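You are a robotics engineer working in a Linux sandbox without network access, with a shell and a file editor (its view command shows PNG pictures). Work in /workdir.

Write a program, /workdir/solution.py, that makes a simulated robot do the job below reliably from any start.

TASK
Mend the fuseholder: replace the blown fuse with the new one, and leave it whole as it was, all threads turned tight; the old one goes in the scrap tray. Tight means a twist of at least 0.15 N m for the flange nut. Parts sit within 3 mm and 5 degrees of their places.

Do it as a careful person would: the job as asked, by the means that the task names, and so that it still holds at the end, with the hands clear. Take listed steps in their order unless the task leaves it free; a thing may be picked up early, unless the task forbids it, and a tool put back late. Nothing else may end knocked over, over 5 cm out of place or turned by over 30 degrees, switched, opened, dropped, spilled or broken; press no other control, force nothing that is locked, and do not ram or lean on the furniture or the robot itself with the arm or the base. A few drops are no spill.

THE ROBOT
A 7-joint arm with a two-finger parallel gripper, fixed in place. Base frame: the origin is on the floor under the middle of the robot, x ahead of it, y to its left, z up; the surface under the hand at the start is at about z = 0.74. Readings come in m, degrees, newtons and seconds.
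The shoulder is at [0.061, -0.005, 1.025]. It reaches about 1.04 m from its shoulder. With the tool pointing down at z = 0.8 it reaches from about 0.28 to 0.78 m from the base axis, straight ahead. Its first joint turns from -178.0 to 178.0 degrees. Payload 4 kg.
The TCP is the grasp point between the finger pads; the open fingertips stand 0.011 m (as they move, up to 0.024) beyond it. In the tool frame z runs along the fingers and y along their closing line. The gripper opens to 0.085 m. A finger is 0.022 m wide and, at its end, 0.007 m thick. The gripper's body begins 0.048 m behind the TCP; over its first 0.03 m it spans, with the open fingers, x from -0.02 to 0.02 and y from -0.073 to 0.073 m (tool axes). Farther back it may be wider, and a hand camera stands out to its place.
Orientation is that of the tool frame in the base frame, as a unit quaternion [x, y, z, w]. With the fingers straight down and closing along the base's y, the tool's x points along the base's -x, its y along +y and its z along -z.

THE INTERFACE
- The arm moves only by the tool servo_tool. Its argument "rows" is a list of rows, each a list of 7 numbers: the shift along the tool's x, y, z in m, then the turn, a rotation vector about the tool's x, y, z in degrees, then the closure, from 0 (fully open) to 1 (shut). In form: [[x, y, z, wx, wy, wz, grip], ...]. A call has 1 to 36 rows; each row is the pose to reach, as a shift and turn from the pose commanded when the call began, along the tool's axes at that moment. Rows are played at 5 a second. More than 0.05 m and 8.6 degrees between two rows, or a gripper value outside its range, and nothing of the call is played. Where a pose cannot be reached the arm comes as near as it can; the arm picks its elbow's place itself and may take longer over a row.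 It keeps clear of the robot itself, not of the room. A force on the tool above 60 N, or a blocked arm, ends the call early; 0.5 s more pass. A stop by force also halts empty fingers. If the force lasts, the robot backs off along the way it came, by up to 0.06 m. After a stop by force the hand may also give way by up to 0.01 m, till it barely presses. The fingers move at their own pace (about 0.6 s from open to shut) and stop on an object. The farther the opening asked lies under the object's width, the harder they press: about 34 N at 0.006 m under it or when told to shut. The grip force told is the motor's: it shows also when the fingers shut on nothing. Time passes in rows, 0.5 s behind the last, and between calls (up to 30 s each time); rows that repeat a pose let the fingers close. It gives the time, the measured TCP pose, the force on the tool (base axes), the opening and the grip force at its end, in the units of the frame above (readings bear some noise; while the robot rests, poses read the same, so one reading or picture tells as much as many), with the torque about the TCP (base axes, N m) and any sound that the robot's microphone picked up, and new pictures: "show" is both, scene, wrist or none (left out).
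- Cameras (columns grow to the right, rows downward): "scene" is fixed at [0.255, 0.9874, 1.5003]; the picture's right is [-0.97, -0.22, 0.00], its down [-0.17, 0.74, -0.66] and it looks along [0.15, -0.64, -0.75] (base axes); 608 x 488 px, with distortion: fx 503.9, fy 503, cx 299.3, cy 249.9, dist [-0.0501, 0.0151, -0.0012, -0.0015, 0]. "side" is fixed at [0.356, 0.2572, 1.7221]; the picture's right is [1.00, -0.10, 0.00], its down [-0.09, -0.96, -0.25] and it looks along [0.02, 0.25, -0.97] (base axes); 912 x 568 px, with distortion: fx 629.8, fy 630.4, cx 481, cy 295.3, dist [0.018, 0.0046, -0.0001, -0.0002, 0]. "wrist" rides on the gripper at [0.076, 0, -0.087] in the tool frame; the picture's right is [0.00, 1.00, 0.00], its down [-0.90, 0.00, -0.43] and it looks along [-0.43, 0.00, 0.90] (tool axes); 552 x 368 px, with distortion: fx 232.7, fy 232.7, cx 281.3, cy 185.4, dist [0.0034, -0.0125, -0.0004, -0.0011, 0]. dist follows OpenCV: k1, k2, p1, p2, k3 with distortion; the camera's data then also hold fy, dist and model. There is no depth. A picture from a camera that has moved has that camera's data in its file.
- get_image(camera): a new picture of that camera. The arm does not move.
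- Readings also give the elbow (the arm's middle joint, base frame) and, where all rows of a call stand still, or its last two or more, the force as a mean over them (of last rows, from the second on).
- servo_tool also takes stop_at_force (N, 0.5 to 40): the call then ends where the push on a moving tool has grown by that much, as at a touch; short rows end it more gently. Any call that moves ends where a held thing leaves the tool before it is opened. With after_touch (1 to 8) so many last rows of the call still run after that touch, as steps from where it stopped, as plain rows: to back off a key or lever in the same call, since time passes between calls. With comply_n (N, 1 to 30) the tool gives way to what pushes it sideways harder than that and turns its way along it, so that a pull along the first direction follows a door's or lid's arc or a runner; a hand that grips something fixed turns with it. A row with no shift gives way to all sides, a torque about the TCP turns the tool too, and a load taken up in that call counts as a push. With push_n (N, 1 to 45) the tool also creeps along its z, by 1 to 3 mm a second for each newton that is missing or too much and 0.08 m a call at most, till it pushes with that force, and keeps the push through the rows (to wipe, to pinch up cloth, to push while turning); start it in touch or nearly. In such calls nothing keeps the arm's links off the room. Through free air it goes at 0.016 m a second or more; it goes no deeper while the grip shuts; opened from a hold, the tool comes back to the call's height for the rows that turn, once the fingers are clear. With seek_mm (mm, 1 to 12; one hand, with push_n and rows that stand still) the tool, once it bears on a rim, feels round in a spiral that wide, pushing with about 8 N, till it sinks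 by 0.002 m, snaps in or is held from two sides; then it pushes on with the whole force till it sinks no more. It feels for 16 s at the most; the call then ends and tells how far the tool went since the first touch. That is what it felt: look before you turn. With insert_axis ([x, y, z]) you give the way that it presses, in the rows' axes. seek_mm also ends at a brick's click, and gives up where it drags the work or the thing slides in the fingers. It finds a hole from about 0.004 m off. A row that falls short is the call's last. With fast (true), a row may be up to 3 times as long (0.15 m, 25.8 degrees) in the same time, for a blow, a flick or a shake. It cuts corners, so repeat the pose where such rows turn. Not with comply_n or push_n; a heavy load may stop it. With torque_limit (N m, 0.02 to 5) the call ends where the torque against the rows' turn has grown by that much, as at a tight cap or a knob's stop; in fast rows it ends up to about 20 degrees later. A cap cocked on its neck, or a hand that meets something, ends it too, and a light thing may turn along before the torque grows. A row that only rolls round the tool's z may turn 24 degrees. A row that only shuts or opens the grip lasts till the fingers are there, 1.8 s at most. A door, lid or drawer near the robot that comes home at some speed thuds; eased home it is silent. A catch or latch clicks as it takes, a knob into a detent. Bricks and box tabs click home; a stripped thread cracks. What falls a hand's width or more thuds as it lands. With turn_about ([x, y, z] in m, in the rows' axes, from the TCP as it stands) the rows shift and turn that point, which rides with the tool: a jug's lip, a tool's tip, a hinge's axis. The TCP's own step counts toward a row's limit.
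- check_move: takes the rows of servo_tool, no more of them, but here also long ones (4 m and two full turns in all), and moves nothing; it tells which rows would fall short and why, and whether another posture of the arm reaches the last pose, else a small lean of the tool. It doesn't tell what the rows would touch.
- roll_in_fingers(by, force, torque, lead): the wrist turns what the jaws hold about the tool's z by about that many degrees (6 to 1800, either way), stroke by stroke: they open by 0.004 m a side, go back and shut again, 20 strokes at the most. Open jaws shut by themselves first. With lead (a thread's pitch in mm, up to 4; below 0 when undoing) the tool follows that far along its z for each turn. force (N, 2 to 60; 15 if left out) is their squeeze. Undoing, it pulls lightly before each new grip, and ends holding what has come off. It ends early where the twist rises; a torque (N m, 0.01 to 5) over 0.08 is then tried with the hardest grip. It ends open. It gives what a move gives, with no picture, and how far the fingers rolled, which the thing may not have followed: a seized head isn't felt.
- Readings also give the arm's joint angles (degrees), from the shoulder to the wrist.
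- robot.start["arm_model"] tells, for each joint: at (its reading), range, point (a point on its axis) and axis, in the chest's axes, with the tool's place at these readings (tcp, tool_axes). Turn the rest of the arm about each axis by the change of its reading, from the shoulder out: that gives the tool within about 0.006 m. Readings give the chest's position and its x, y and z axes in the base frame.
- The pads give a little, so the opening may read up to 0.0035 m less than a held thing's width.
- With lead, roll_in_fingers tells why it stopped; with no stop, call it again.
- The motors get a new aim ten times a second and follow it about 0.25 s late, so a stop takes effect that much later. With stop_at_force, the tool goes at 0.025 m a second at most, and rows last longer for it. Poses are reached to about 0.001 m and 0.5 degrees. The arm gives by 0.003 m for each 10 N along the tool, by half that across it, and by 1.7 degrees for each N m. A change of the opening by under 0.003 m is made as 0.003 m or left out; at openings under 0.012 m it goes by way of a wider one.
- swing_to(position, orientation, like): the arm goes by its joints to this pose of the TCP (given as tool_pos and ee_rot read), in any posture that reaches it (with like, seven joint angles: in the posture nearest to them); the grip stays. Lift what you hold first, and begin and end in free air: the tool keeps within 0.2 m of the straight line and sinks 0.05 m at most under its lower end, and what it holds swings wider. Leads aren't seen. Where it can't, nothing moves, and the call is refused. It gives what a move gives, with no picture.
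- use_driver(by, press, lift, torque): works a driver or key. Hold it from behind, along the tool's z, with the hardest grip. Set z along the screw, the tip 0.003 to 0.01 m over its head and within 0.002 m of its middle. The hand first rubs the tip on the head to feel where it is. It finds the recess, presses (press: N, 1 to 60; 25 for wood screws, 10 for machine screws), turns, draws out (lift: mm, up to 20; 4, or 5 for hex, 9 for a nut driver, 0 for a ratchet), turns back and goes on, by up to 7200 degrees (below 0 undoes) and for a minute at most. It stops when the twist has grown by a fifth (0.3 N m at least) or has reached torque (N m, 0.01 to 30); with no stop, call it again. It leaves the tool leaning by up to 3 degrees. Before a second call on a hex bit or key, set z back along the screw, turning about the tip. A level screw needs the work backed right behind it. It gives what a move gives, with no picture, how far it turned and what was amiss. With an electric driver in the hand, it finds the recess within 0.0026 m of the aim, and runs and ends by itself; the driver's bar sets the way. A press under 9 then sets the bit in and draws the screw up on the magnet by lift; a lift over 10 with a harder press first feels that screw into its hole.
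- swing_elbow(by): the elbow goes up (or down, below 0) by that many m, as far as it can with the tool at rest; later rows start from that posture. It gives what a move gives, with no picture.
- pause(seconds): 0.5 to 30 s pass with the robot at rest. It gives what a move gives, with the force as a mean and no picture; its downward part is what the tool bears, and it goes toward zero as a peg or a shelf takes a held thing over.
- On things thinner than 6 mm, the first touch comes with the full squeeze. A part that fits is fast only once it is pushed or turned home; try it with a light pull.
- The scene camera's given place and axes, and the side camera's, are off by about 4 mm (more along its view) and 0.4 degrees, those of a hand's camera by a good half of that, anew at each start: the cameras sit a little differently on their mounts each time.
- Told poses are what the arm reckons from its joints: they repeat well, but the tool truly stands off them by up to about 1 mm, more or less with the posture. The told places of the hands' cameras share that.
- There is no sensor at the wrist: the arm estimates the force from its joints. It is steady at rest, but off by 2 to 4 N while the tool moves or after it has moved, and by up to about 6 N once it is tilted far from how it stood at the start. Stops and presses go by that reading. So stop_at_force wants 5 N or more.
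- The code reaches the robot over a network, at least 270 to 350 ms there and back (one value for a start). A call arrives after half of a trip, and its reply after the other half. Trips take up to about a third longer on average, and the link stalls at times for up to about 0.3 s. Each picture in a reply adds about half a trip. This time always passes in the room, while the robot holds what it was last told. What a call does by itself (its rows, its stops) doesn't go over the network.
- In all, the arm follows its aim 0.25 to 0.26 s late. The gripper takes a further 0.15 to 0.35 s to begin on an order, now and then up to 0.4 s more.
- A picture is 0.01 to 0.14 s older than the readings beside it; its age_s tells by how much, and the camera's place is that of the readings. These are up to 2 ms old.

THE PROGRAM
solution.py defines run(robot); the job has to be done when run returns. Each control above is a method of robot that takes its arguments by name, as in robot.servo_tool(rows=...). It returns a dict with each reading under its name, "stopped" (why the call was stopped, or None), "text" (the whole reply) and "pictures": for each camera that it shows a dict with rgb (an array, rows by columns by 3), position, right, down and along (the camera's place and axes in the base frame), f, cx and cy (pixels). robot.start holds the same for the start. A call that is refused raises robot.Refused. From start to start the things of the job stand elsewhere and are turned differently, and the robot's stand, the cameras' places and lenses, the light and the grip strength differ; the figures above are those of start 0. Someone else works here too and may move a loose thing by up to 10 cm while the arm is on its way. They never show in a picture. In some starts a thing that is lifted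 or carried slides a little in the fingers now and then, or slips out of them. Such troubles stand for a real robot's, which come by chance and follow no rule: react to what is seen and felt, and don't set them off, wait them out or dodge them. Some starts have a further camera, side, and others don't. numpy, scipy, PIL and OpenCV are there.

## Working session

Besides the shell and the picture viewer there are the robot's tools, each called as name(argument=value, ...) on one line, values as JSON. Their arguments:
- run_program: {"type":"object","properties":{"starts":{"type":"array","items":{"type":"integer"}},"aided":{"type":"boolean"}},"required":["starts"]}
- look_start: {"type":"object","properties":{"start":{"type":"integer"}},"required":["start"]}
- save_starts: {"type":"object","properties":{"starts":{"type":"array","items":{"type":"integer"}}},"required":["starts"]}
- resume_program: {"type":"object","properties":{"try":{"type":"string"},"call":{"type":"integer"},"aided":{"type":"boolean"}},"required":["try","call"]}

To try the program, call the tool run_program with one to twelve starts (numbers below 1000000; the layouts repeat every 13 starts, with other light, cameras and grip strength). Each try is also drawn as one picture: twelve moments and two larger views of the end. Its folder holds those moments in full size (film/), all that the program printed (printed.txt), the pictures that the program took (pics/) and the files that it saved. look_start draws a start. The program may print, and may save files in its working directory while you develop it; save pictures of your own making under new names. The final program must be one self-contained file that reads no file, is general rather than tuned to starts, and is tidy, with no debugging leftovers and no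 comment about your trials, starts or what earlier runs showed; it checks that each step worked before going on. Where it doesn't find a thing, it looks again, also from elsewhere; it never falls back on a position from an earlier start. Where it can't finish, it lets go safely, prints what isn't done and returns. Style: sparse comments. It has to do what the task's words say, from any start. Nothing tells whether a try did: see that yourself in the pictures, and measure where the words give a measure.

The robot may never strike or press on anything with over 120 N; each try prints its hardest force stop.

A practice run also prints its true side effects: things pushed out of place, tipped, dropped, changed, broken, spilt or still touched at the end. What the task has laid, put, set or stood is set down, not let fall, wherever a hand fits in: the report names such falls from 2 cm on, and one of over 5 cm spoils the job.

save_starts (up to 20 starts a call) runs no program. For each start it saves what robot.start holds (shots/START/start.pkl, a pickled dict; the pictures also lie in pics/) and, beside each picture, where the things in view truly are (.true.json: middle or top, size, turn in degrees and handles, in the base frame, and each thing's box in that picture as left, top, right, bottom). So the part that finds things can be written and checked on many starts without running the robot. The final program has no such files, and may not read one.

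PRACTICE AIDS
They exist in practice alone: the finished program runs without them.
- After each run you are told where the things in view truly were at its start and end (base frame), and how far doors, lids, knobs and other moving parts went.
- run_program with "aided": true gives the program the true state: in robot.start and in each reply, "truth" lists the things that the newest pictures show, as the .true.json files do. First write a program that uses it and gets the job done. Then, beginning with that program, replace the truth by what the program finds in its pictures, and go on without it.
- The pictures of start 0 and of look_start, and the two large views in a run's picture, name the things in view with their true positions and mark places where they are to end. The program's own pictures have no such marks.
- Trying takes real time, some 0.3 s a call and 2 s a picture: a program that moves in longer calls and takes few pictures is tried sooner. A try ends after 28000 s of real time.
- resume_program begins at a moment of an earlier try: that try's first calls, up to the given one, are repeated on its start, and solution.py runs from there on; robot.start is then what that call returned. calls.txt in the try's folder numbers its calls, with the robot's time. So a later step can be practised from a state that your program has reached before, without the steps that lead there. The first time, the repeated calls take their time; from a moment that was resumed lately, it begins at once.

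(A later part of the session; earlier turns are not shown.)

View /tmp/all_scene.png

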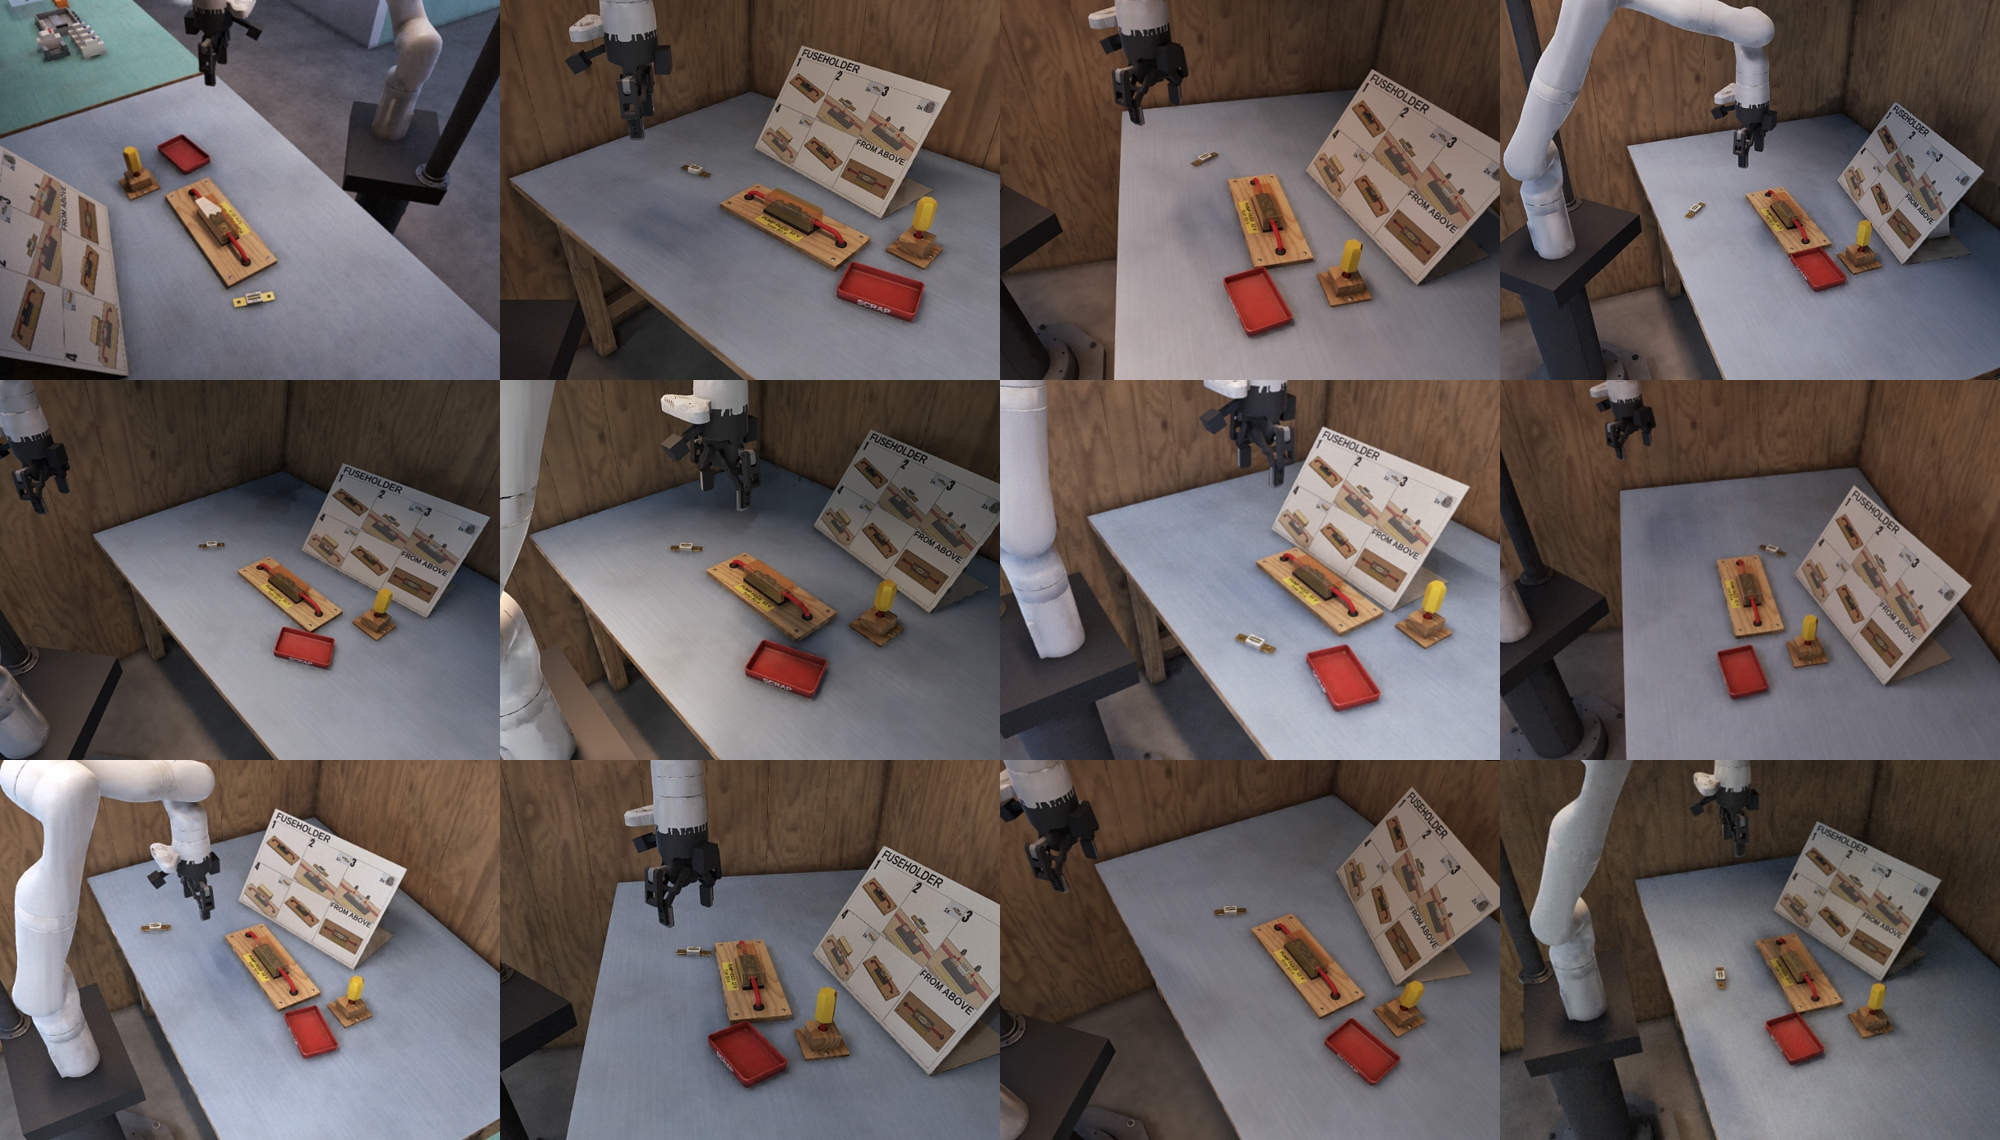

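View /tmp/all_wrist.png

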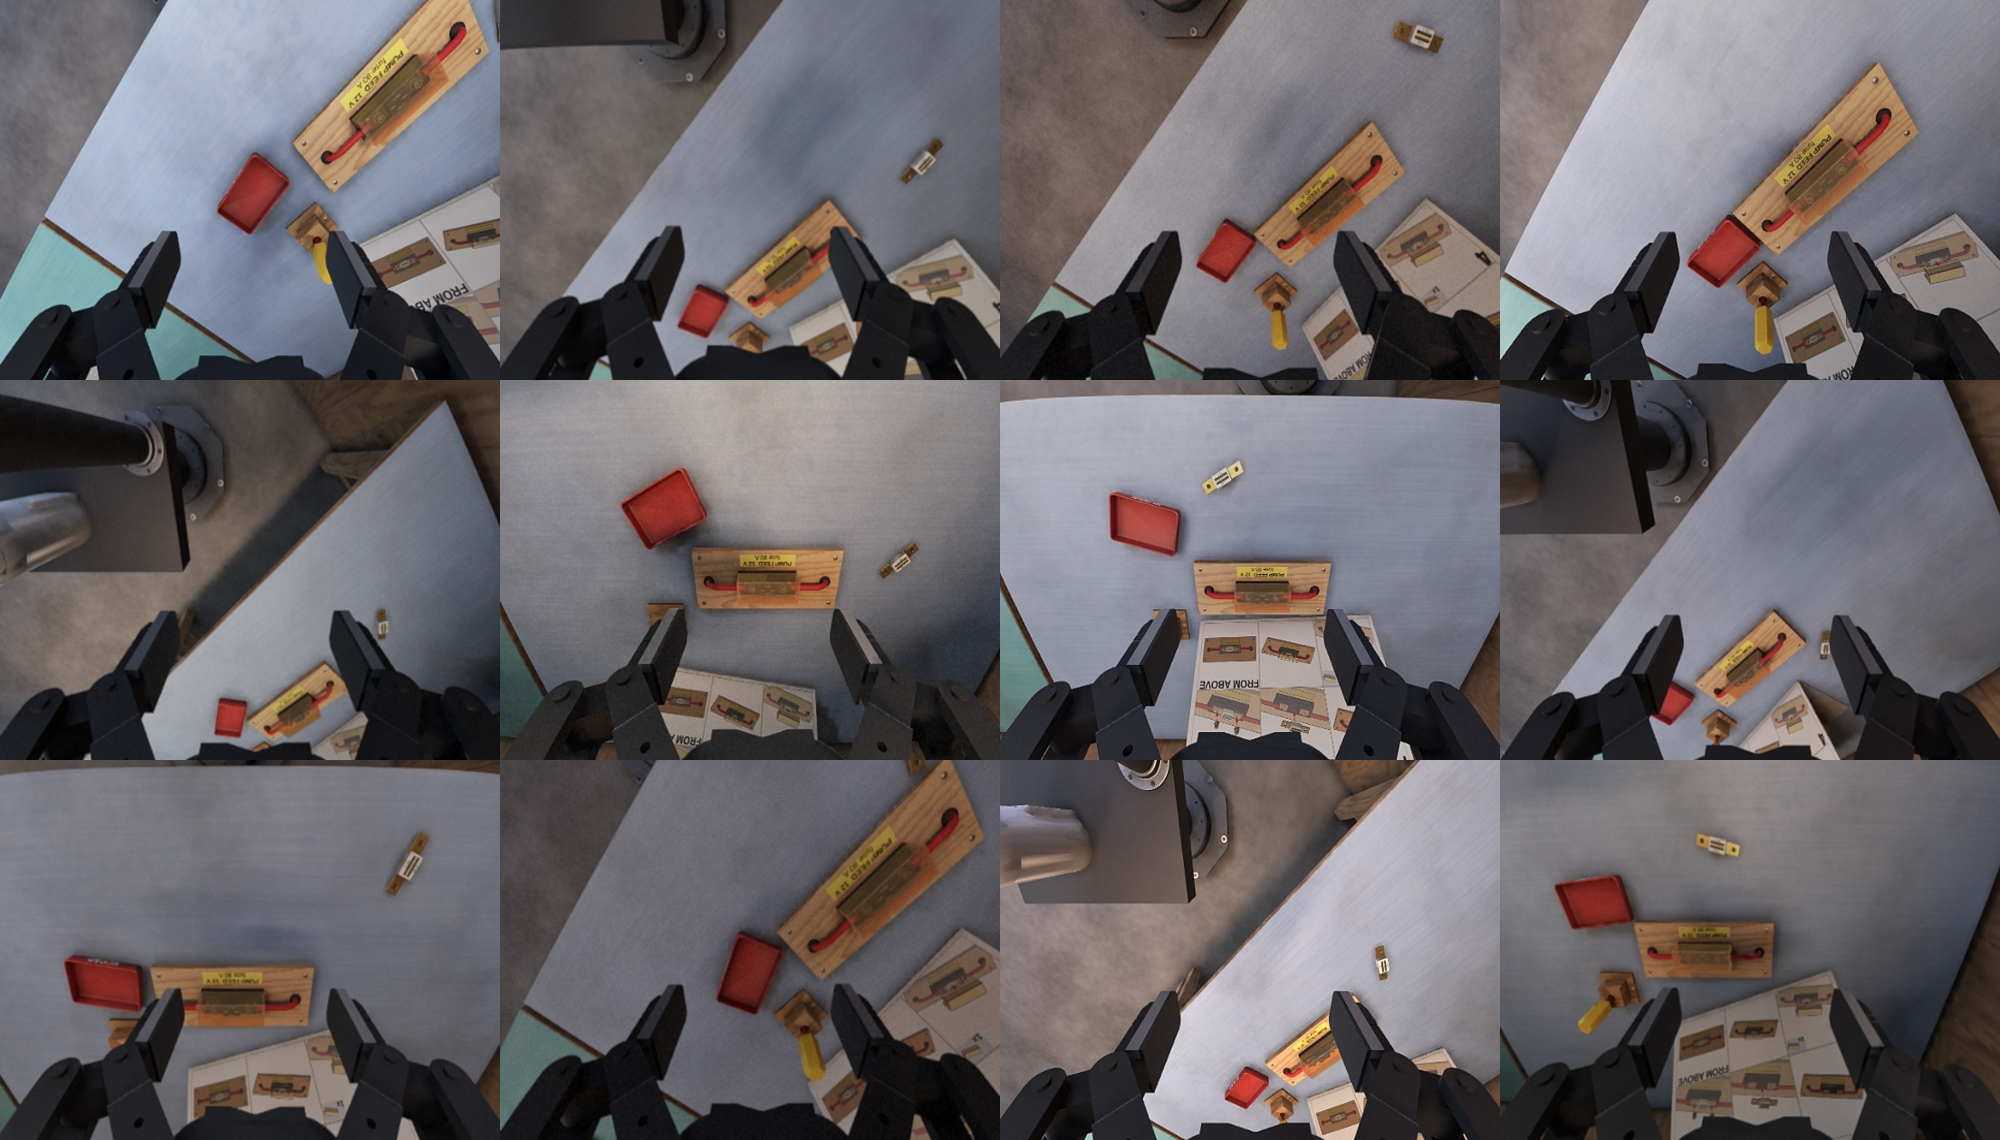

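```bash
mkdir -p /workdir/dev; cd /workdir; cat > dev/base.py <<'EOF'
import numpy as np, cv2, pickle
from scipy.spatial.transform import Rotation as Rot, Slerp

def down(yaw, pitch=0.0, roll=0.0):
    """Tool pointing down; yaw is the heading of -x (the way the camera looks)."""
    return (Rot.from_euler('z', yaw, degrees=True) * Rot.from_euler('y', -pitch, degrees=True)
            * Rot.from_euler('x', roll, degrees=True) * Rot.from_euler('y', 180, degrees=True))

class Arm:
    def __init__(self, robot):
        self.r = robot
        self.grip = 0.0
        self.take(robot.start)
    def take(self, rep):
        self.last = rep
        self.p = np.array(rep['tool_pos'], float)
        self.R = Rot.from_quat(rep['ee_rot'])
        self.f = np.array(rep['contact_force'], float)
        return rep
    def rows(self, p, R, step=0.03, ang=7.0):
        d = self.R.inv().apply(np.asarray(p) - self.p)
        w = (self.R.inv() * R).as_rotvec(degrees=True)
        n = max(1, int(np.ceil(max(np.linalg.norm(d) / step, np.linalg.norm(w) / ang))))
        return [[*(d * k / n), *(w * k / n), self.grip] for k in range(1, n + 1)]
    def move(self, p, R=None, step=0.03, ang=7.0, **kw):
        R = self.R if R is None else R
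        while True:
            rows = self.rows(p, R, step, ang)
            rep = self.take(self.r.servo_tool(rows=[[float(v) for v in r] for r in rows[:36]], **kw))
            if len(rows) <= 36 or rep['stopped']:
                return rep
    def jaws(self, opening):
        self.grip = float(np.clip(1 - opening / 0.085, 0, 1))
        return self.take(self.r.servo_tool(rows=[[0, 0, 0, 0, 0, 0, self.grip]]))
    def pic(self, cam='wrist'):
        return self.r.get_image(camera=cam)['pictures'][cam]
    def say(self, tag=''):
        l = self.last
        print(tag, 't', l['clock'], 'p', self.p, 'F', self.f, 'M', l['moment'], 'op', l['opening'], 'gf', l['grip_force'], 'stop', l['stopped'])
EOF
cat dev/base.py > solution.py; cat >> solution.py <<'EOF'

def look(a, target, dist, yaw, pitch, cam='wrist'):
    R = down(yaw, pitch)
    c = np.array(target) - dist * R.apply([-0.43, 0, 0.903])
    a.move(c - R.apply([0.076, 0, -0.087]), R)
    a.say('look'); print(a.last['text'])
    return a.pic()

def run(robot):
    a = Arm(robot)
    H = np.array([0.435, 0.463, 0.783])
    a.move(a.p + [0, 0, 0.03])
    look(a, [0.62,0.62,0.88], 0.28, 45, 20)
    look(a, H, 0.25, 45, -25)
    look(a, H, 0.15, 45, -25)
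    look(a, H, 0.15, 45, 0)
    look(a, H, 0.15, 45, 25)
    look(a, H, 0.25, 45, 0)
    look(a, H, 0.25, -45, 0)
    look(a, H, 0.16, -45, 10)
    look(a, H, 0.25, -45, 0)
    look(a, [0.661,0.371,0.80], 0.22, 0, 20)
    look(a, H, 0.28, 45, 0)
    look(a, [0.316,0.624,0.747], 0.25, 64+45, 0)
    look(a, [0.316,0.624,0.747], 0.15, 64+45, -10)
EOF
```

```text
(no output)
```

run_program(starts=[0], aided=true)

```text
start 0: the program ran to its end; ended at 40 s after 27 calls; force stops 0; side effects: none; picture: runs/002_start0/film.png
truly, at the start (base frame, m): new fuse middle [0.316, 0.624, 0.747], turned -154.0 degrees; flange nut middle [0.413, 0.485, 0.784], turned -45.0 degrees; flange nut middle [0.457, 0.441, 0.784], turned -45.0 degrees; amber cover middle [0.435, 0.463, 0.783], turned -45.0 degrees; blown fuse middle [0.435, 0.463, 0.781], turned -45.0 degrees; scrap tray top [0.588, 0.244, 0.744], turned -36.0 degrees; nut driver middle [0.661, 0.371, 0.807], turned -45.0 degrees; scrap tray middle [0.588, 0.244, 0.751], turned -36.0 degrees
truly, at the end (base frame, m): new fuse middle [0.316, 0.624, 0.747], turned -154.0 degrees; flange nut middle [0.413, 0.485, 0.784], turned -45.0 degrees; flange nut middle [0.457, 0.441, 0.784], turned -45.0 degrees; amber cover middle [0.435, 0.463, 0.783], turned -45.0 degrees; blown fuse middle [0.435, 0.463, 0.781], turned -45.0 degrees; scrap tray top [0.588, 0.244, 0.744], turned -36.0 degrees; leaflet middle [0.684, 0.691, 0.873], turned -60.0 degrees; nut driver middle [0.661, 0.371, 0.807], turned -45.0 degrees; scrap tray middle [0.588, 0.244, 0.751], turned -36.0 degrees
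[-0.0001, 0.0002, 1.0247]
chest axes: [[1.0, 0.0, 0.0], [0.0, 1.0, 0.0], [0.0, 0.0, 1.0]]
look t 31.6 p [0.605  0.3705 0.8984] F [ 0.4 -0.1  1. ] M [-0.1, -0.07, 0.03] op 0.0853 gf 0.0 stop None
clock: 31.6
tool_pos: [0.605, 0.3705, 0.8984]
ee_rot: [0.0, 0.985, 0.002, 0.172]
contact_force: [0.4, -0.1, 1.0]
moment: [-0.1, -0.07, 0.03]
opening: 0.0853
grip_force: 0.0
joint angles: [21.0, 50.2, -39.5, 71.0, 51.2, 60.8, 110.7]
elbow: [0.3619, 0.1081, 1.2971]
joints allow a turn about the tool's z of: [350.0, -70.0]
chest position: [-0.0001, 0.0002, 1.0247]
chest axes: [[1.0, 0.0, 0.0], [0.0, 1.0, 0.0], [0.0, 0.0, 1.0]]
look t 34.5 p [0.4033 0.4328 0.949 ] F [ 0.2 -0.5  0. ] M [0.13, 0.01, 0.03] op 0.0853 gf 0.0 stop None
clock: 34.5
tool_pos: [0.4033, 0.4328, 0.949]
ee_rot: [-0.383, 0.924, -0.003, 0.003]
contact_force: [0.2, -0.5, 0.0]
moment: [0.13, 0.01, 0.03]
opening: 0.0853
grip_force: 0.0
joint angles: [25.7, 48.6, -56.6, 70.4, 39.8, 80.4, 146.4]
elbow: [0.3449, 0.1279, 1.3071]
joints allow a turn about the tool's z of: [360.0, -40.0]
chest position: [-0.0001, 0.0002, 1.0247]
chest axes: [[1.0, 0.0, 0.0], [0.0, 1.0, 0.0], [0.0, 0.0, 1.0]]
look t 37.7 p [0.348  0.5506 0.9015] F [-0.8 -0.7  0.1] M [0.15, -0.11, -0.04] op 0.0853 gf 0.1 stop None
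clock: 37.7
tool_pos: [0.348, 0.5506, 0.9015]
ee_rot: [0.717, -0.697, 0.0, 0.001]
contact_force: [-0.8, -0.7, 0.1]
moment: [0.15, -0.11, -0.04]
opening: 0.0853
grip_force: 0.1
joint angles: [39.3, 75.6, -95.7, 55.0, 81.2, 102.9, 175.6]
elbow: [0.3821, 0.248, 1.135]
out of reach, approached as far as the arm can: row 8 (row 8: joint 7 at its end (1 is at the shoulder); short by 0.013 m and 4.0 degrees)
joints allow a turn about the tool's z of: [360.0, 0.0]
chest position: [-0.0001, 0.0002, 1.0247]
chest axes: [[1.0, 0.0, 0.0], [0.0, 1.0, 0.0], [0.0, 0.0, 1.0]]
look t 39.7 p [0.3474 0.5533 0.8965] F [0.1 0.6 0.3] M [-0.02, 0.14, 0.15] op 0.0853 gf 0.0 stop None
clock: 39.7
tool_pos: [0.3474, 0.5533, 0.8965]
ee_rot: [0.719, -0.695, 0.003, 0.002]
contact_force: [0.1, 0.6, 0.3]
moment: [-0.02, 0.14, 0.15]
opening: 0.0853
grip_force: 0.0
joint angles: [41.7, 82.2, -110.3, 54.5, 95.5, 111.4, 175.5]
elbow: [0.38, 0.266, 1.0869]
out of reach, approached as far as the arm can: row 1 (row 1: joint 7 at its end (1 is at the shoulder); short by 0.024 m and 3.0 degrees)
joints allow a turn about the tool's z of: [350.0, 0.0]
chest position: [-0.0001, 0.0002, 1.0247]
chest axes: [[1.0, 0.0, 0.0], [0.0, 1.0, 0.0], [0.0, 0.0, 1.0]]
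```

```bash
cd /workdir; ls runs/002_start0 runs/002_start0/pics runs/002_start0/film; cat > dev/mont.py <<'EOF'
import sys
from PIL import Image, ImageDraw
# usage: mont.py out cols scale [crop=l,t,r,b] files...
out, cols, sc = sys.argv[1], int(sys.argv[2]), float(sys.argv[3])
fs = sys.argv[4:]; crop=None
if fs[0].startswith('crop='): crop=tuple(int(v) for v in fs[0][5:].split(',')); fs=fs[1:]
ims=[]
for f in fs:
    m=Image.open(f).convert('RGB')
    if crop: m=m.crop(crop)
    m=m.resize((int(m.width*sc),int(m.height*sc)),Image.BICUBIC)
    ImageDraw.Draw(m).text((3,3),'/'.join(f.split('/')[-3:]).replace('pics/','').replace('.png',''),fill=(255,255,0)); ims.append(m)
w=max(m.width for m in ims); h=max(m.height for m in ims)
W=Image.new('RGB',(w*cols,h*((len(ims)+cols-1)//cols)))
for i,m in enumerate(ims): W.paste(m,(i%cols*w,i//cols*h))
W.save(out)
EOF
python3 dev/mont.py /tmp/m.png 2 1.8 $(ls runs/002_start0/pics/*wrist.png | sed -n '2p;4p;5p;6p')
```

```text
runs/002_start0:
calls.txt
film
film.png
pics
printed.txt
solution.py

runs/002_start0/film:
00_0s.png
01_7s.png
02_7s.png
03_14s.png
04_21s.png
05_21s.png
06_27s.png
07_27s.png
08_32s.png
09_38s.png
10_38s.png
11_40s.png

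runs/002_start0/pics:
000_scene.json
000_scene.png
000_side.json
000_side.png
000_wrist.json
000_wrist.png
003_wrist.json
003_wrist.png
006_wrist.json
006_wrist.png
009_wrist.json
009_wrist.png
011_wrist.json
011_wrist.png
013_wrist.json
013_wrist.png
016_wrist.json
016_wrist.png
018_wrist.json
018_wrist.png
021_wrist.json
021_wrist.png
023_wrist.json
023_wrist.png
025_wrist.json
025_wrist.png
028_wrist.json
028_wrist.png
031_wrist.json
031_wrist.png
033_wrist.json
033_wrist.png
```

View /tmp/m.png

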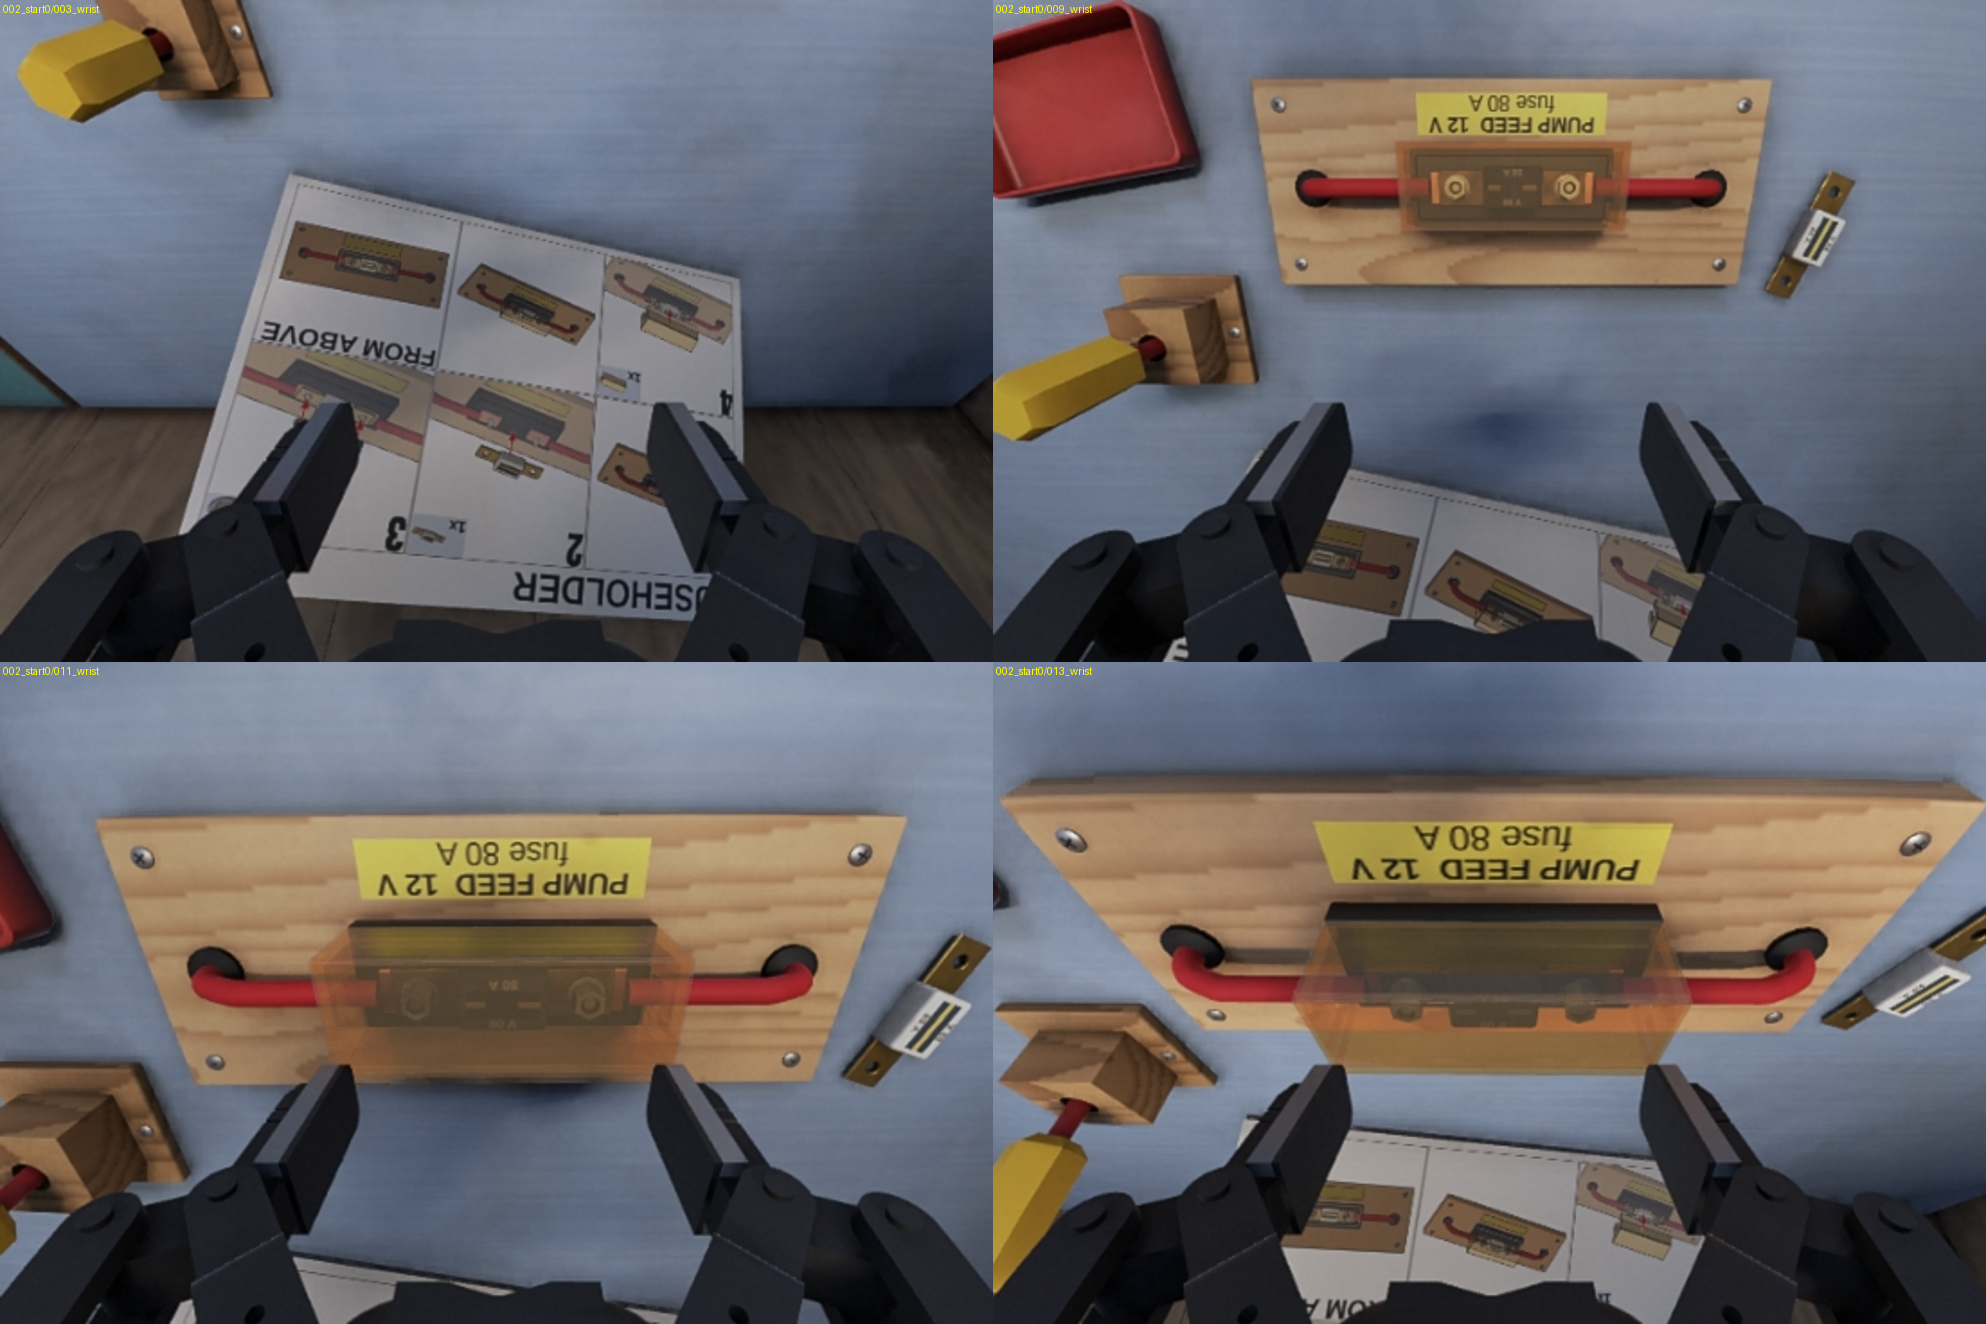

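```bash
cd /workdir; P=runs/002_start0/pics; python3 dev/mont.py /tmp/m.png 2 1.6 $P/021_wrist.png $P/025_wrist.png $P/033_wrist.png $P/016_wrist.png; grep -v -E "^(clock|tool_pos|ee_rot|contact|moment|opening|grip_f|chest|elbow)" runs/002_start0/printed.txt | head -40; cat runs/002_start0/calls.txt | head
```

```text
look t 4.6 p [0.5501 0.551  1.0195] F [ 0.7 -0.5  0.6] M [0.11, -0.08, 0.06] op 0.0853 gf 0.1 stop None
joint angles: [40.0, 51.8, -30.1, 38.3, 27.8, 74.3, 166.3]
joints allow a turn about the tool's z of: [360.0, -10.0]
look t 6.8 p [0.5054 0.5182 0.9734] F [ 0.6 -0.1  0.2] M [0.09, 0.11, 0.17] op 0.0853 gf 0.1 stop None
joint angles: [48.4, 68.2, -27.5, 4.4, 26.8, 108.7, 174.5]
out of reach, approached as far as the arm can: row 4 (row 4: joint 4, 7 at its end (1 is at the shoulder); short by 0.013 m and 5.0 degrees)
joints allow a turn about the tool's z of: [350.0, 0.0]
look t 14.3 p [0.4902 0.5067 0.9304] F [ 0.1  0.  -0.3] M [0.09, 0.09, 0.14] op 0.0853 gf 0.0 stop None
joint angles: [49.3, 73.6, -50.9, 1.1, 49.9, 112.9, 174.6]
out of reach, approached as far as the arm can: row 2 (row 2: joint 3, 4, 5, 6, 7 at its end (1 is at the shoulder); short by 0.008 m and 2.0 degrees)
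joints allow a turn about the tool's z of: [350.0, 0.0]
look t 16.9 p [0.4433 0.4704 0.8334] F [-0.4 -0.1  0.3] M [0.12, 0.1, -0.04] op 0.0853 gf 0.1 stop None
joint angles: [28.6, 62.3, -54.3, 65.4, 48.4, 73.7, 146.0]
joints allow a turn about the tool's z of: [360.0, -30.0]
look t 18.9 p [0.4274 0.4566 0.8309] F [-0.1 -0.7 -0.4] M [0.25, -0.13, 0.0] op 0.0853 gf 0.0 stop None
joint angles: [25.4, 47.2, -44.2, 101.7, 73.4, 35.3, 112.2]
joints allow a turn about the tool's z of: [360.0, -60.0]
look t 21.1 p [0.4125 0.4407 0.9217] F [ 0.4 -0.3  0.9] M [0.11, 0.06, -0.13] op 0.0853 gf 0.1 stop None
joint angles: [25.5, 52.5, -58.1, 69.9, 43.4, 79.3, 145.0]
joints allow a turn about the tool's z of: [360.0, -40.0]
look t 25.0 p [0.4135 0.4855 0.9214] F [ 0.  -0.1 -1.2] M [0.08, -0.12, 0.22] op 0.0853 gf 0.0 stop None
joint angles: [38.4, 50.4, -36.8, 59.9, 28.1, 77.8, 64.8]
joints allow a turn about the tool's z of: [270.0, -120.0]
look t 26.8 p [0.4333 0.4656 0.8415] F [-0.5  0.7  0.7] M [-0.13, -0.07, -0.03] op 0.0853 gf 0.1 stop None
joint angles: [42.2, 54.7, -31.3, 66.0, 37.0, 71.1, 58.4]
joints allow a turn about the tool's z of: [290.0, -130.0]
look t 28.8 p [0.412  0.4846 0.9211] F [-0.5  0.1 -0.1] M [0.08, -0.11, 0.0] op 0.0853 gf 0.1 stop None
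joint angles: [37.9, 50.2, -37.5, 60.8, 28.6, 77.2, 64.0]
joints allow a turn about the tool's z of: [270.0, -120.0]
look t 31.6 p [0.605  0.3705 0.8984] F [ 0.4 -0.1  1. ] M [-0.1, -0.07, 0.03] op 0.0853 gf 0.0 stop None
joint angles: [21.0, 50.2, -39.5, 71.0, 51.2, 60.8, 110.7]
joints allow a turn about the tool's z of: [350.0, -70.0]
look t 34.5 p [0.4033 0.4328 0.949 ] F [ 0.2 -0.5  0. ] M [0.13, 0.01, 0.03] op 0.0853 gf 0.0 stop None
joint angles: [25.7, 48.6, -56.6, 70.4, 39.8, 80.4, 146.4]
joints allow a turn about the tool's z of: [360.0, -40.0]
look t 37.7 p [0.348  0.5506 0.9015] F [-0.8 -0.7  0.1] M [0.15, -0.11, -0.04] op 0.0853 gf 0.1 stop None
joint angles: [39.3, 75.6, -95.7, 55.0, 81.2, 102.9, 175.6]
out of reach, approached as far as the arm can: row 8 (row 8: joint 7 at its end (1 is at the shoulder); short by 0.013 m and 4.0 degrees)
joints allow a turn about the tool's z of: [360.0, 0.0]
look t 39.7 p [0.3474 0.5533 0.8965] F [0.1 0.6 0.3] M [-0.02, 0.14, 0.15] op 0.0853 gf 0.0 stop None
1 1.6 s servo_tool
2 4.6 s servo_tool
3 4.9 s get_image
4 6.8 s servo_tool
5 7.0 s get_image
6 14.3 s servo_tool
7 14.6 s get_image
8 16.9 s servo_tool
9 17.2 s get_image
10 18.9 s servo_tool
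```

View /tmp/m.png

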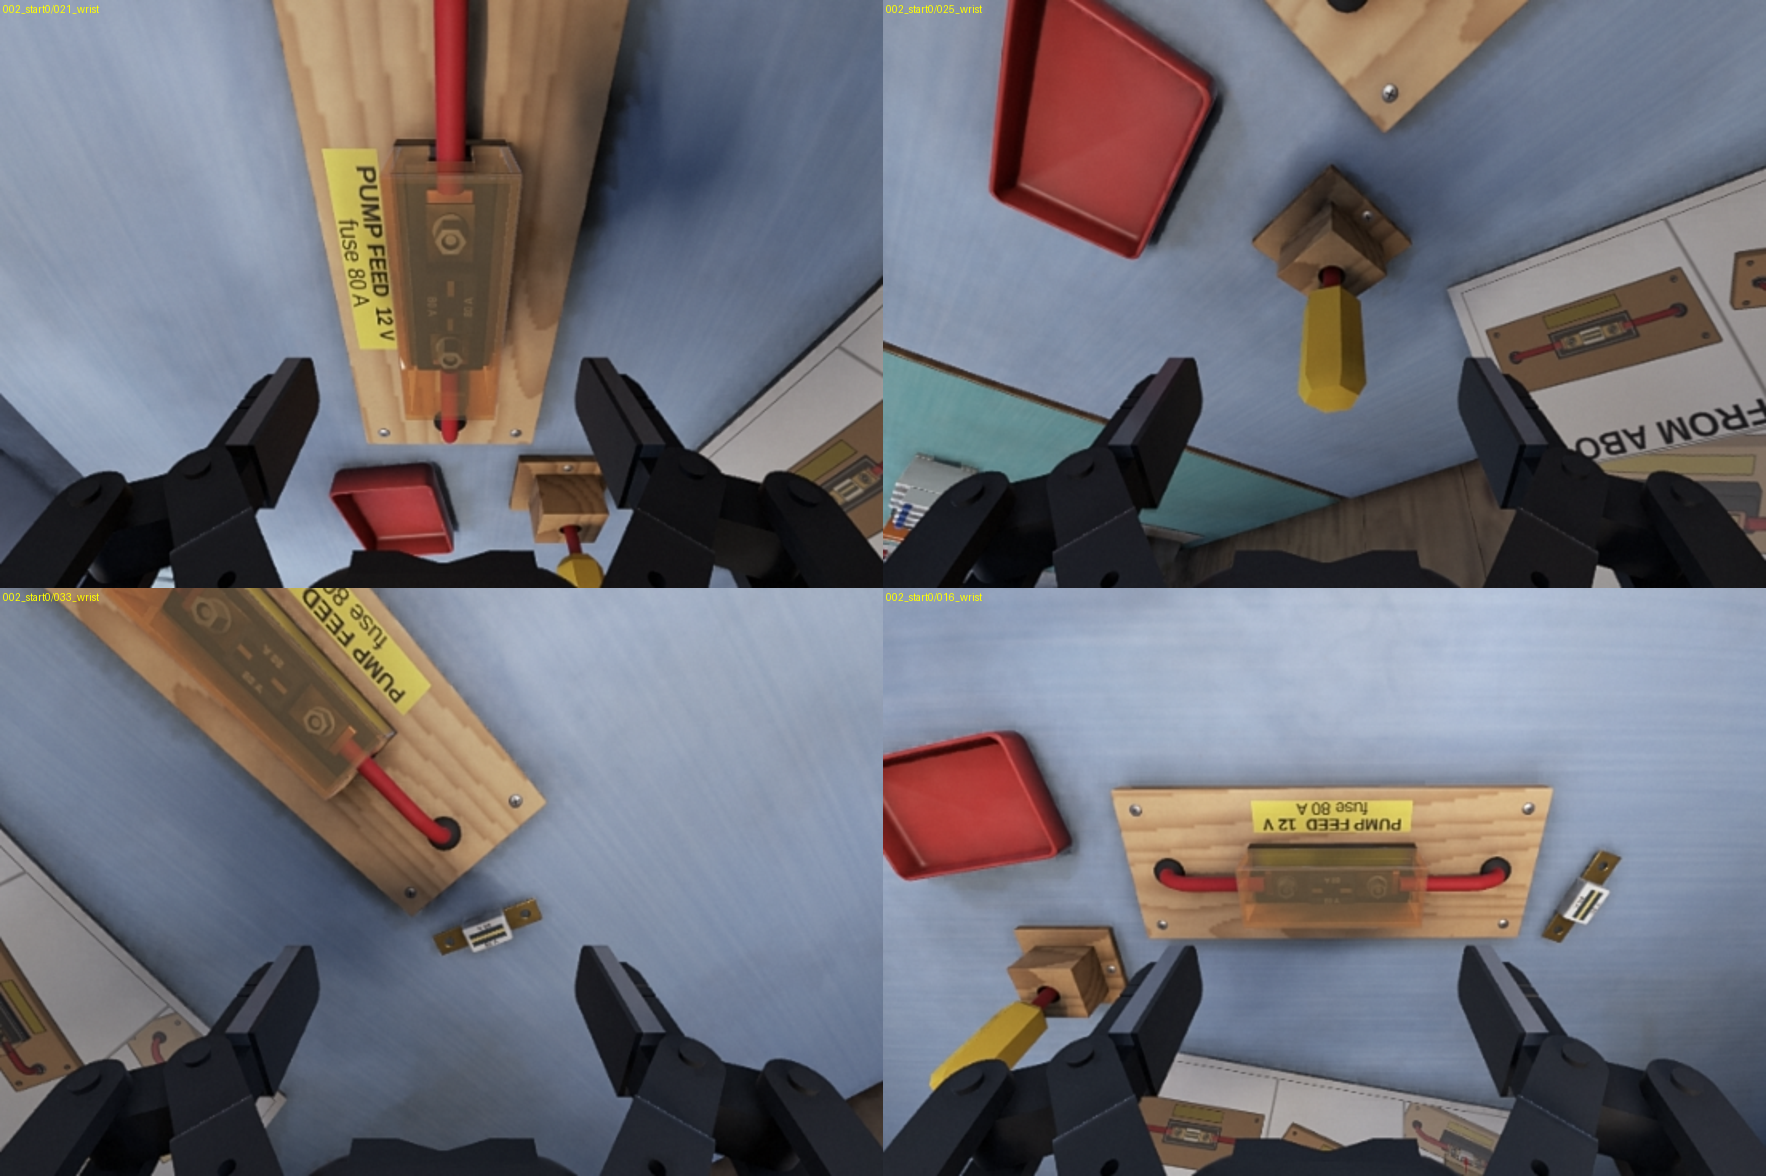

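```bash
cd /workdir; cat >> dev/base.py <<'EOF'

def look(a, target, dist, yaw, pitch, cam='wrist'):
    R = down(yaw, pitch)
    c = np.array(target) - dist * R.apply([-0.43, 0, 0.903])
    a.move(c - R.apply([0.076, 0, -0.087]), R)
    a.say('look')
    return a.pic()

def extra(rep):
    skip = ('clock','tool_pos','ee_rot','contact_force','moment','opening','grip_force','joint angles','elbow','chest','joints allow')
    s = ' | '.join(l for l in rep['text'].split('\n') if not l.startswith(skip))
    if s: print('    >>', s)

def truth(rep, *names):
    for t in rep.get('truth', []):
        if any(n in t['name'] for n in names): print('    T', t['name'], t.get('centre'), t.get('yaw'), t.get('tilt'), t.get('foot_top_z'))
np.set_printoptions(precision=4, suppress=True)
EOF
cat dev/base.py > solution.py; cat >> solution.py <<'EOF'

def run(robot):
    a = Arm(robot)
    print(robot.start['truth'])
    H = np.array([0.435, 0.463, 0.0])
    Z = np.array([0,0,1.0])
    R = down(-45)
    a.move(H + 0.86*Z, R); a.say()
    a.jaws(0.065); a.say()
    a.move(H + 0.797*Z, R, step=0.015); a.say()
    a.move(H + 0.797*Z, R, step=0.015, show='wrist'); a.say(); print(a.last.keys())
    a.jaws(0.040); a.say(); extra(a.last)
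    a.jaws(0.036); a.say(); extra(a.last)
    for k in range(8):
        a.take(robot.servo_tool(rows=[[0,0,-0.002,0,0,0,a.grip]]*3)); a.say('pull'); extra(a.last)
    a.move(H + 0.85*Z, R, step=0.01, show='both'); a.say(); extra(a.last); truth(a.last, 'cover')
    P = H + 0.12*np.array([-0.707,-0.707,0])
    a.move(P + 0.85*Z, R, show='both'); a.say(); truth(a.last, 'cover')
    a.move(P + 0.785*Z, R); a.say()
    a.move(P + 0.76*Z, R, step=0.003, stop_at_force=6); a.say(); extra(a.last)
    a.jaws(0.065); a.say()
    a.move(P + 0.86*Z, R, show='both'); a.say(); truth(a.last, 'cover')
    H[2] = 0.78
    look(a, H, 0.14, -45, 0)
    look(a, H, 0.14, -45, 30)
    look(a, H, 0.18, -45, 0)
    look(a, H, 0.18, -135, 0)
    look(a, H, 0.13, -135, 0)
    look(a, H, 0.13, -135, -15)
    look(a, H, 0.18, -135, 0)
    look(a, H, 0.18, -45, 0)
EOF
```

```text
(no output)
```

run_program(starts=[0], aided=true)

```text
start 0: the program ran to its end; ended at 52 s after 36 calls; force stops 0; side effects: none; picture: runs/003_start0/film.png
truly, at the start (base frame, m): new fuse middle [0.316, 0.624, 0.747], turned -154.0 degrees; flange nut middle [0.413, 0.485, 0.784], turned -45.0 degrees; flange nut middle [0.457, 0.441, 0.784], turned -45.0 degrees; amber cover middle [0.435, 0.463, 0.783], turned -45.0 degrees; blown fuse middle [0.435, 0.463, 0.781], turned -45.0 degrees; scrap tray top [0.588, 0.244, 0.744], turned -36.0 degrees; nut driver middle [0.661, 0.371, 0.807], turned -45.0 degrees; scrap tray middle [0.588, 0.244, 0.751], turned -36.0 degrees
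truly, at the end (base frame, m): new fuse middle [0.316, 0.624, 0.747], turned -154.0 degrees; flange nut middle [0.413, 0.485, 0.784], turned -45.0 degrees; flange nut middle [0.457, 0.441, 0.784], turned -45.0 degrees; amber cover middle [0.35, 0.378, 0.758], turned -45.0 degrees; blown fuse middle [0.435, 0.463, 0.781], turned -45.0 degrees; scrap tray top [0.588, 0.244, 0.744], turned -36.0 degrees; nut driver middle [0.661, 0.371, 0.807], turned -45.0 degrees; scrap tray middle [0.588, 0.244, 0.751], turned -36.0 degrees; leaflet middle [0.684, 0.691, 0.873], turned -60.0 degrees
.4352 0.4625 0.8067] F [ 0.5  1.3 -1.2] M [-0.06, 0.05, -0.1] op 0.0433 gf 32.8 stop None
    >> mean force: [0.52, 1.25, -1.18]
pull t 18.3 p [0.4349 0.4626 0.8088] F [ 0.3  0.8 -0.4] M [-0.05, 0.01, -0.07] op 0.0433 gf 32.7 stop None
    >> mean force: [0.35, 0.77, -0.39]
pull t 19.7 p [0.4352 0.4625 0.8106] F [ 0.1  0.4 -0.3] M [-0.04, -0.04, -0.09] op 0.0433 gf 32.6 stop None
    >> mean force: [0.14, 0.47, -0.23]
pull t 21.1 p [0.4351 0.4625 0.8123] F [ 0.3  0.3 -0.4] M [-0.01, 0.03, -0.08] op 0.0433 gf 32.6 stop None
    >> mean force: [0.32, 0.3, -0.39]
 t 22.7 p [0.4347 0.4636 0.8513] F [-0.4 -0.5 -1.4] M [0.12, -0.03, -0.08] op 0.0433 gf 32.9 stop None
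    T amber cover [0.435, 0.463, 0.837] -45.0 0 [0.819, 0.855]
 t 24.9 p [0.35   0.3774 0.8496] F [-0.1  0.6 -1. ] M [0.05, 0.02, 0.23] op 0.0433 gf 33.0 stop None
    T amber cover [0.35, 0.377, 0.836] -45.0 0 [0.818, 0.854]
 t 26.6 p [0.3509 0.3785 0.7852] F [-0.2 -0.1 -0.5] M [0.04, -0.02, 0.05] op 0.0433 gf 32.7 stop None
 t 28.9 p [0.3503 0.3784 0.7723] F [ 0.5 -0.4  1.8] M [0.22, 0.01, 0.1] op 0.0433 gf 33.2 stop stopped in row 7: the force on the tool changed by as much as was asked; the commanded pose now lies on the row's line, as far along as the tool got
    >> stopped in row 7: the force on the tool changed by as much as was asked; the commanded pose now lies on the row's line, as far along as the tool got
 t 30.3 p [0.3503 0.3784 0.7723] F [ 0.5 -0.3  1.2] M [0.19, -0.01, 0.12] op 0.0651 gf 0.1 stop None
 t 31.7 p [0.3502 0.3779 0.8603] F [-0.4 -0.6 -0.3] M [0.11, -0.21, -0.04] op 0.0651 gf 0.1 stop None
    T amber cover [0.35, 0.378, 0.758] -45.0 0 [0.74, 0.776]
look t 33.8 p [0.4457 0.4521 0.8187] F [-0.4 -0.9 -0.3] M [0.14, -0.09, 0.02] op 0.0651 gf 0.0 stop None
look t 36.0 p [0.4314 0.4669 0.8227] F [ 1.4 -1.2  1.1] M [0.04, 0.12, -0.11] op 0.0651 gf 0.0 stop None
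look t 38.2 p [0.4326 0.4648 0.855 ] F [-0.4 -0.6 -0.8] M [0.2, -0.1, -0.12] op 0.0651 gf 0.1 stop None
look t 42.1 p [0.4369 0.4635 0.8557] F [-0.8 -0.7 -0.9] M [0.23, -0.09, -0.06] op 0.0651 gf 0.1 stop None
look t 43.7 p [0.4205 0.4488 0.8106] F [-0.7  0.5 -0.1] M [0.15, -0.17, 0.07] op 0.0651 gf 0.1 stop None
look t 45.6 p [0.4159 0.4441 0.8039] F [ 1.9 -0.7 -0.1] M [0.36, 0.25, 0.17] op 0.0651 gf 0.0 stop None
look t 47.6 p [0.4362 0.463  0.8547] F [-0.4 -0.2  0.2] M [0.22, -0.08, 0.02] op 0.0651 gf 0.1 stop None
look t 51.5 p [0.4348 0.4643 0.8566] F [ 0.  -0.2  0.3] M [0.08, 0.11, 0.08] op 0.0651 gf 0.0 stop None
```

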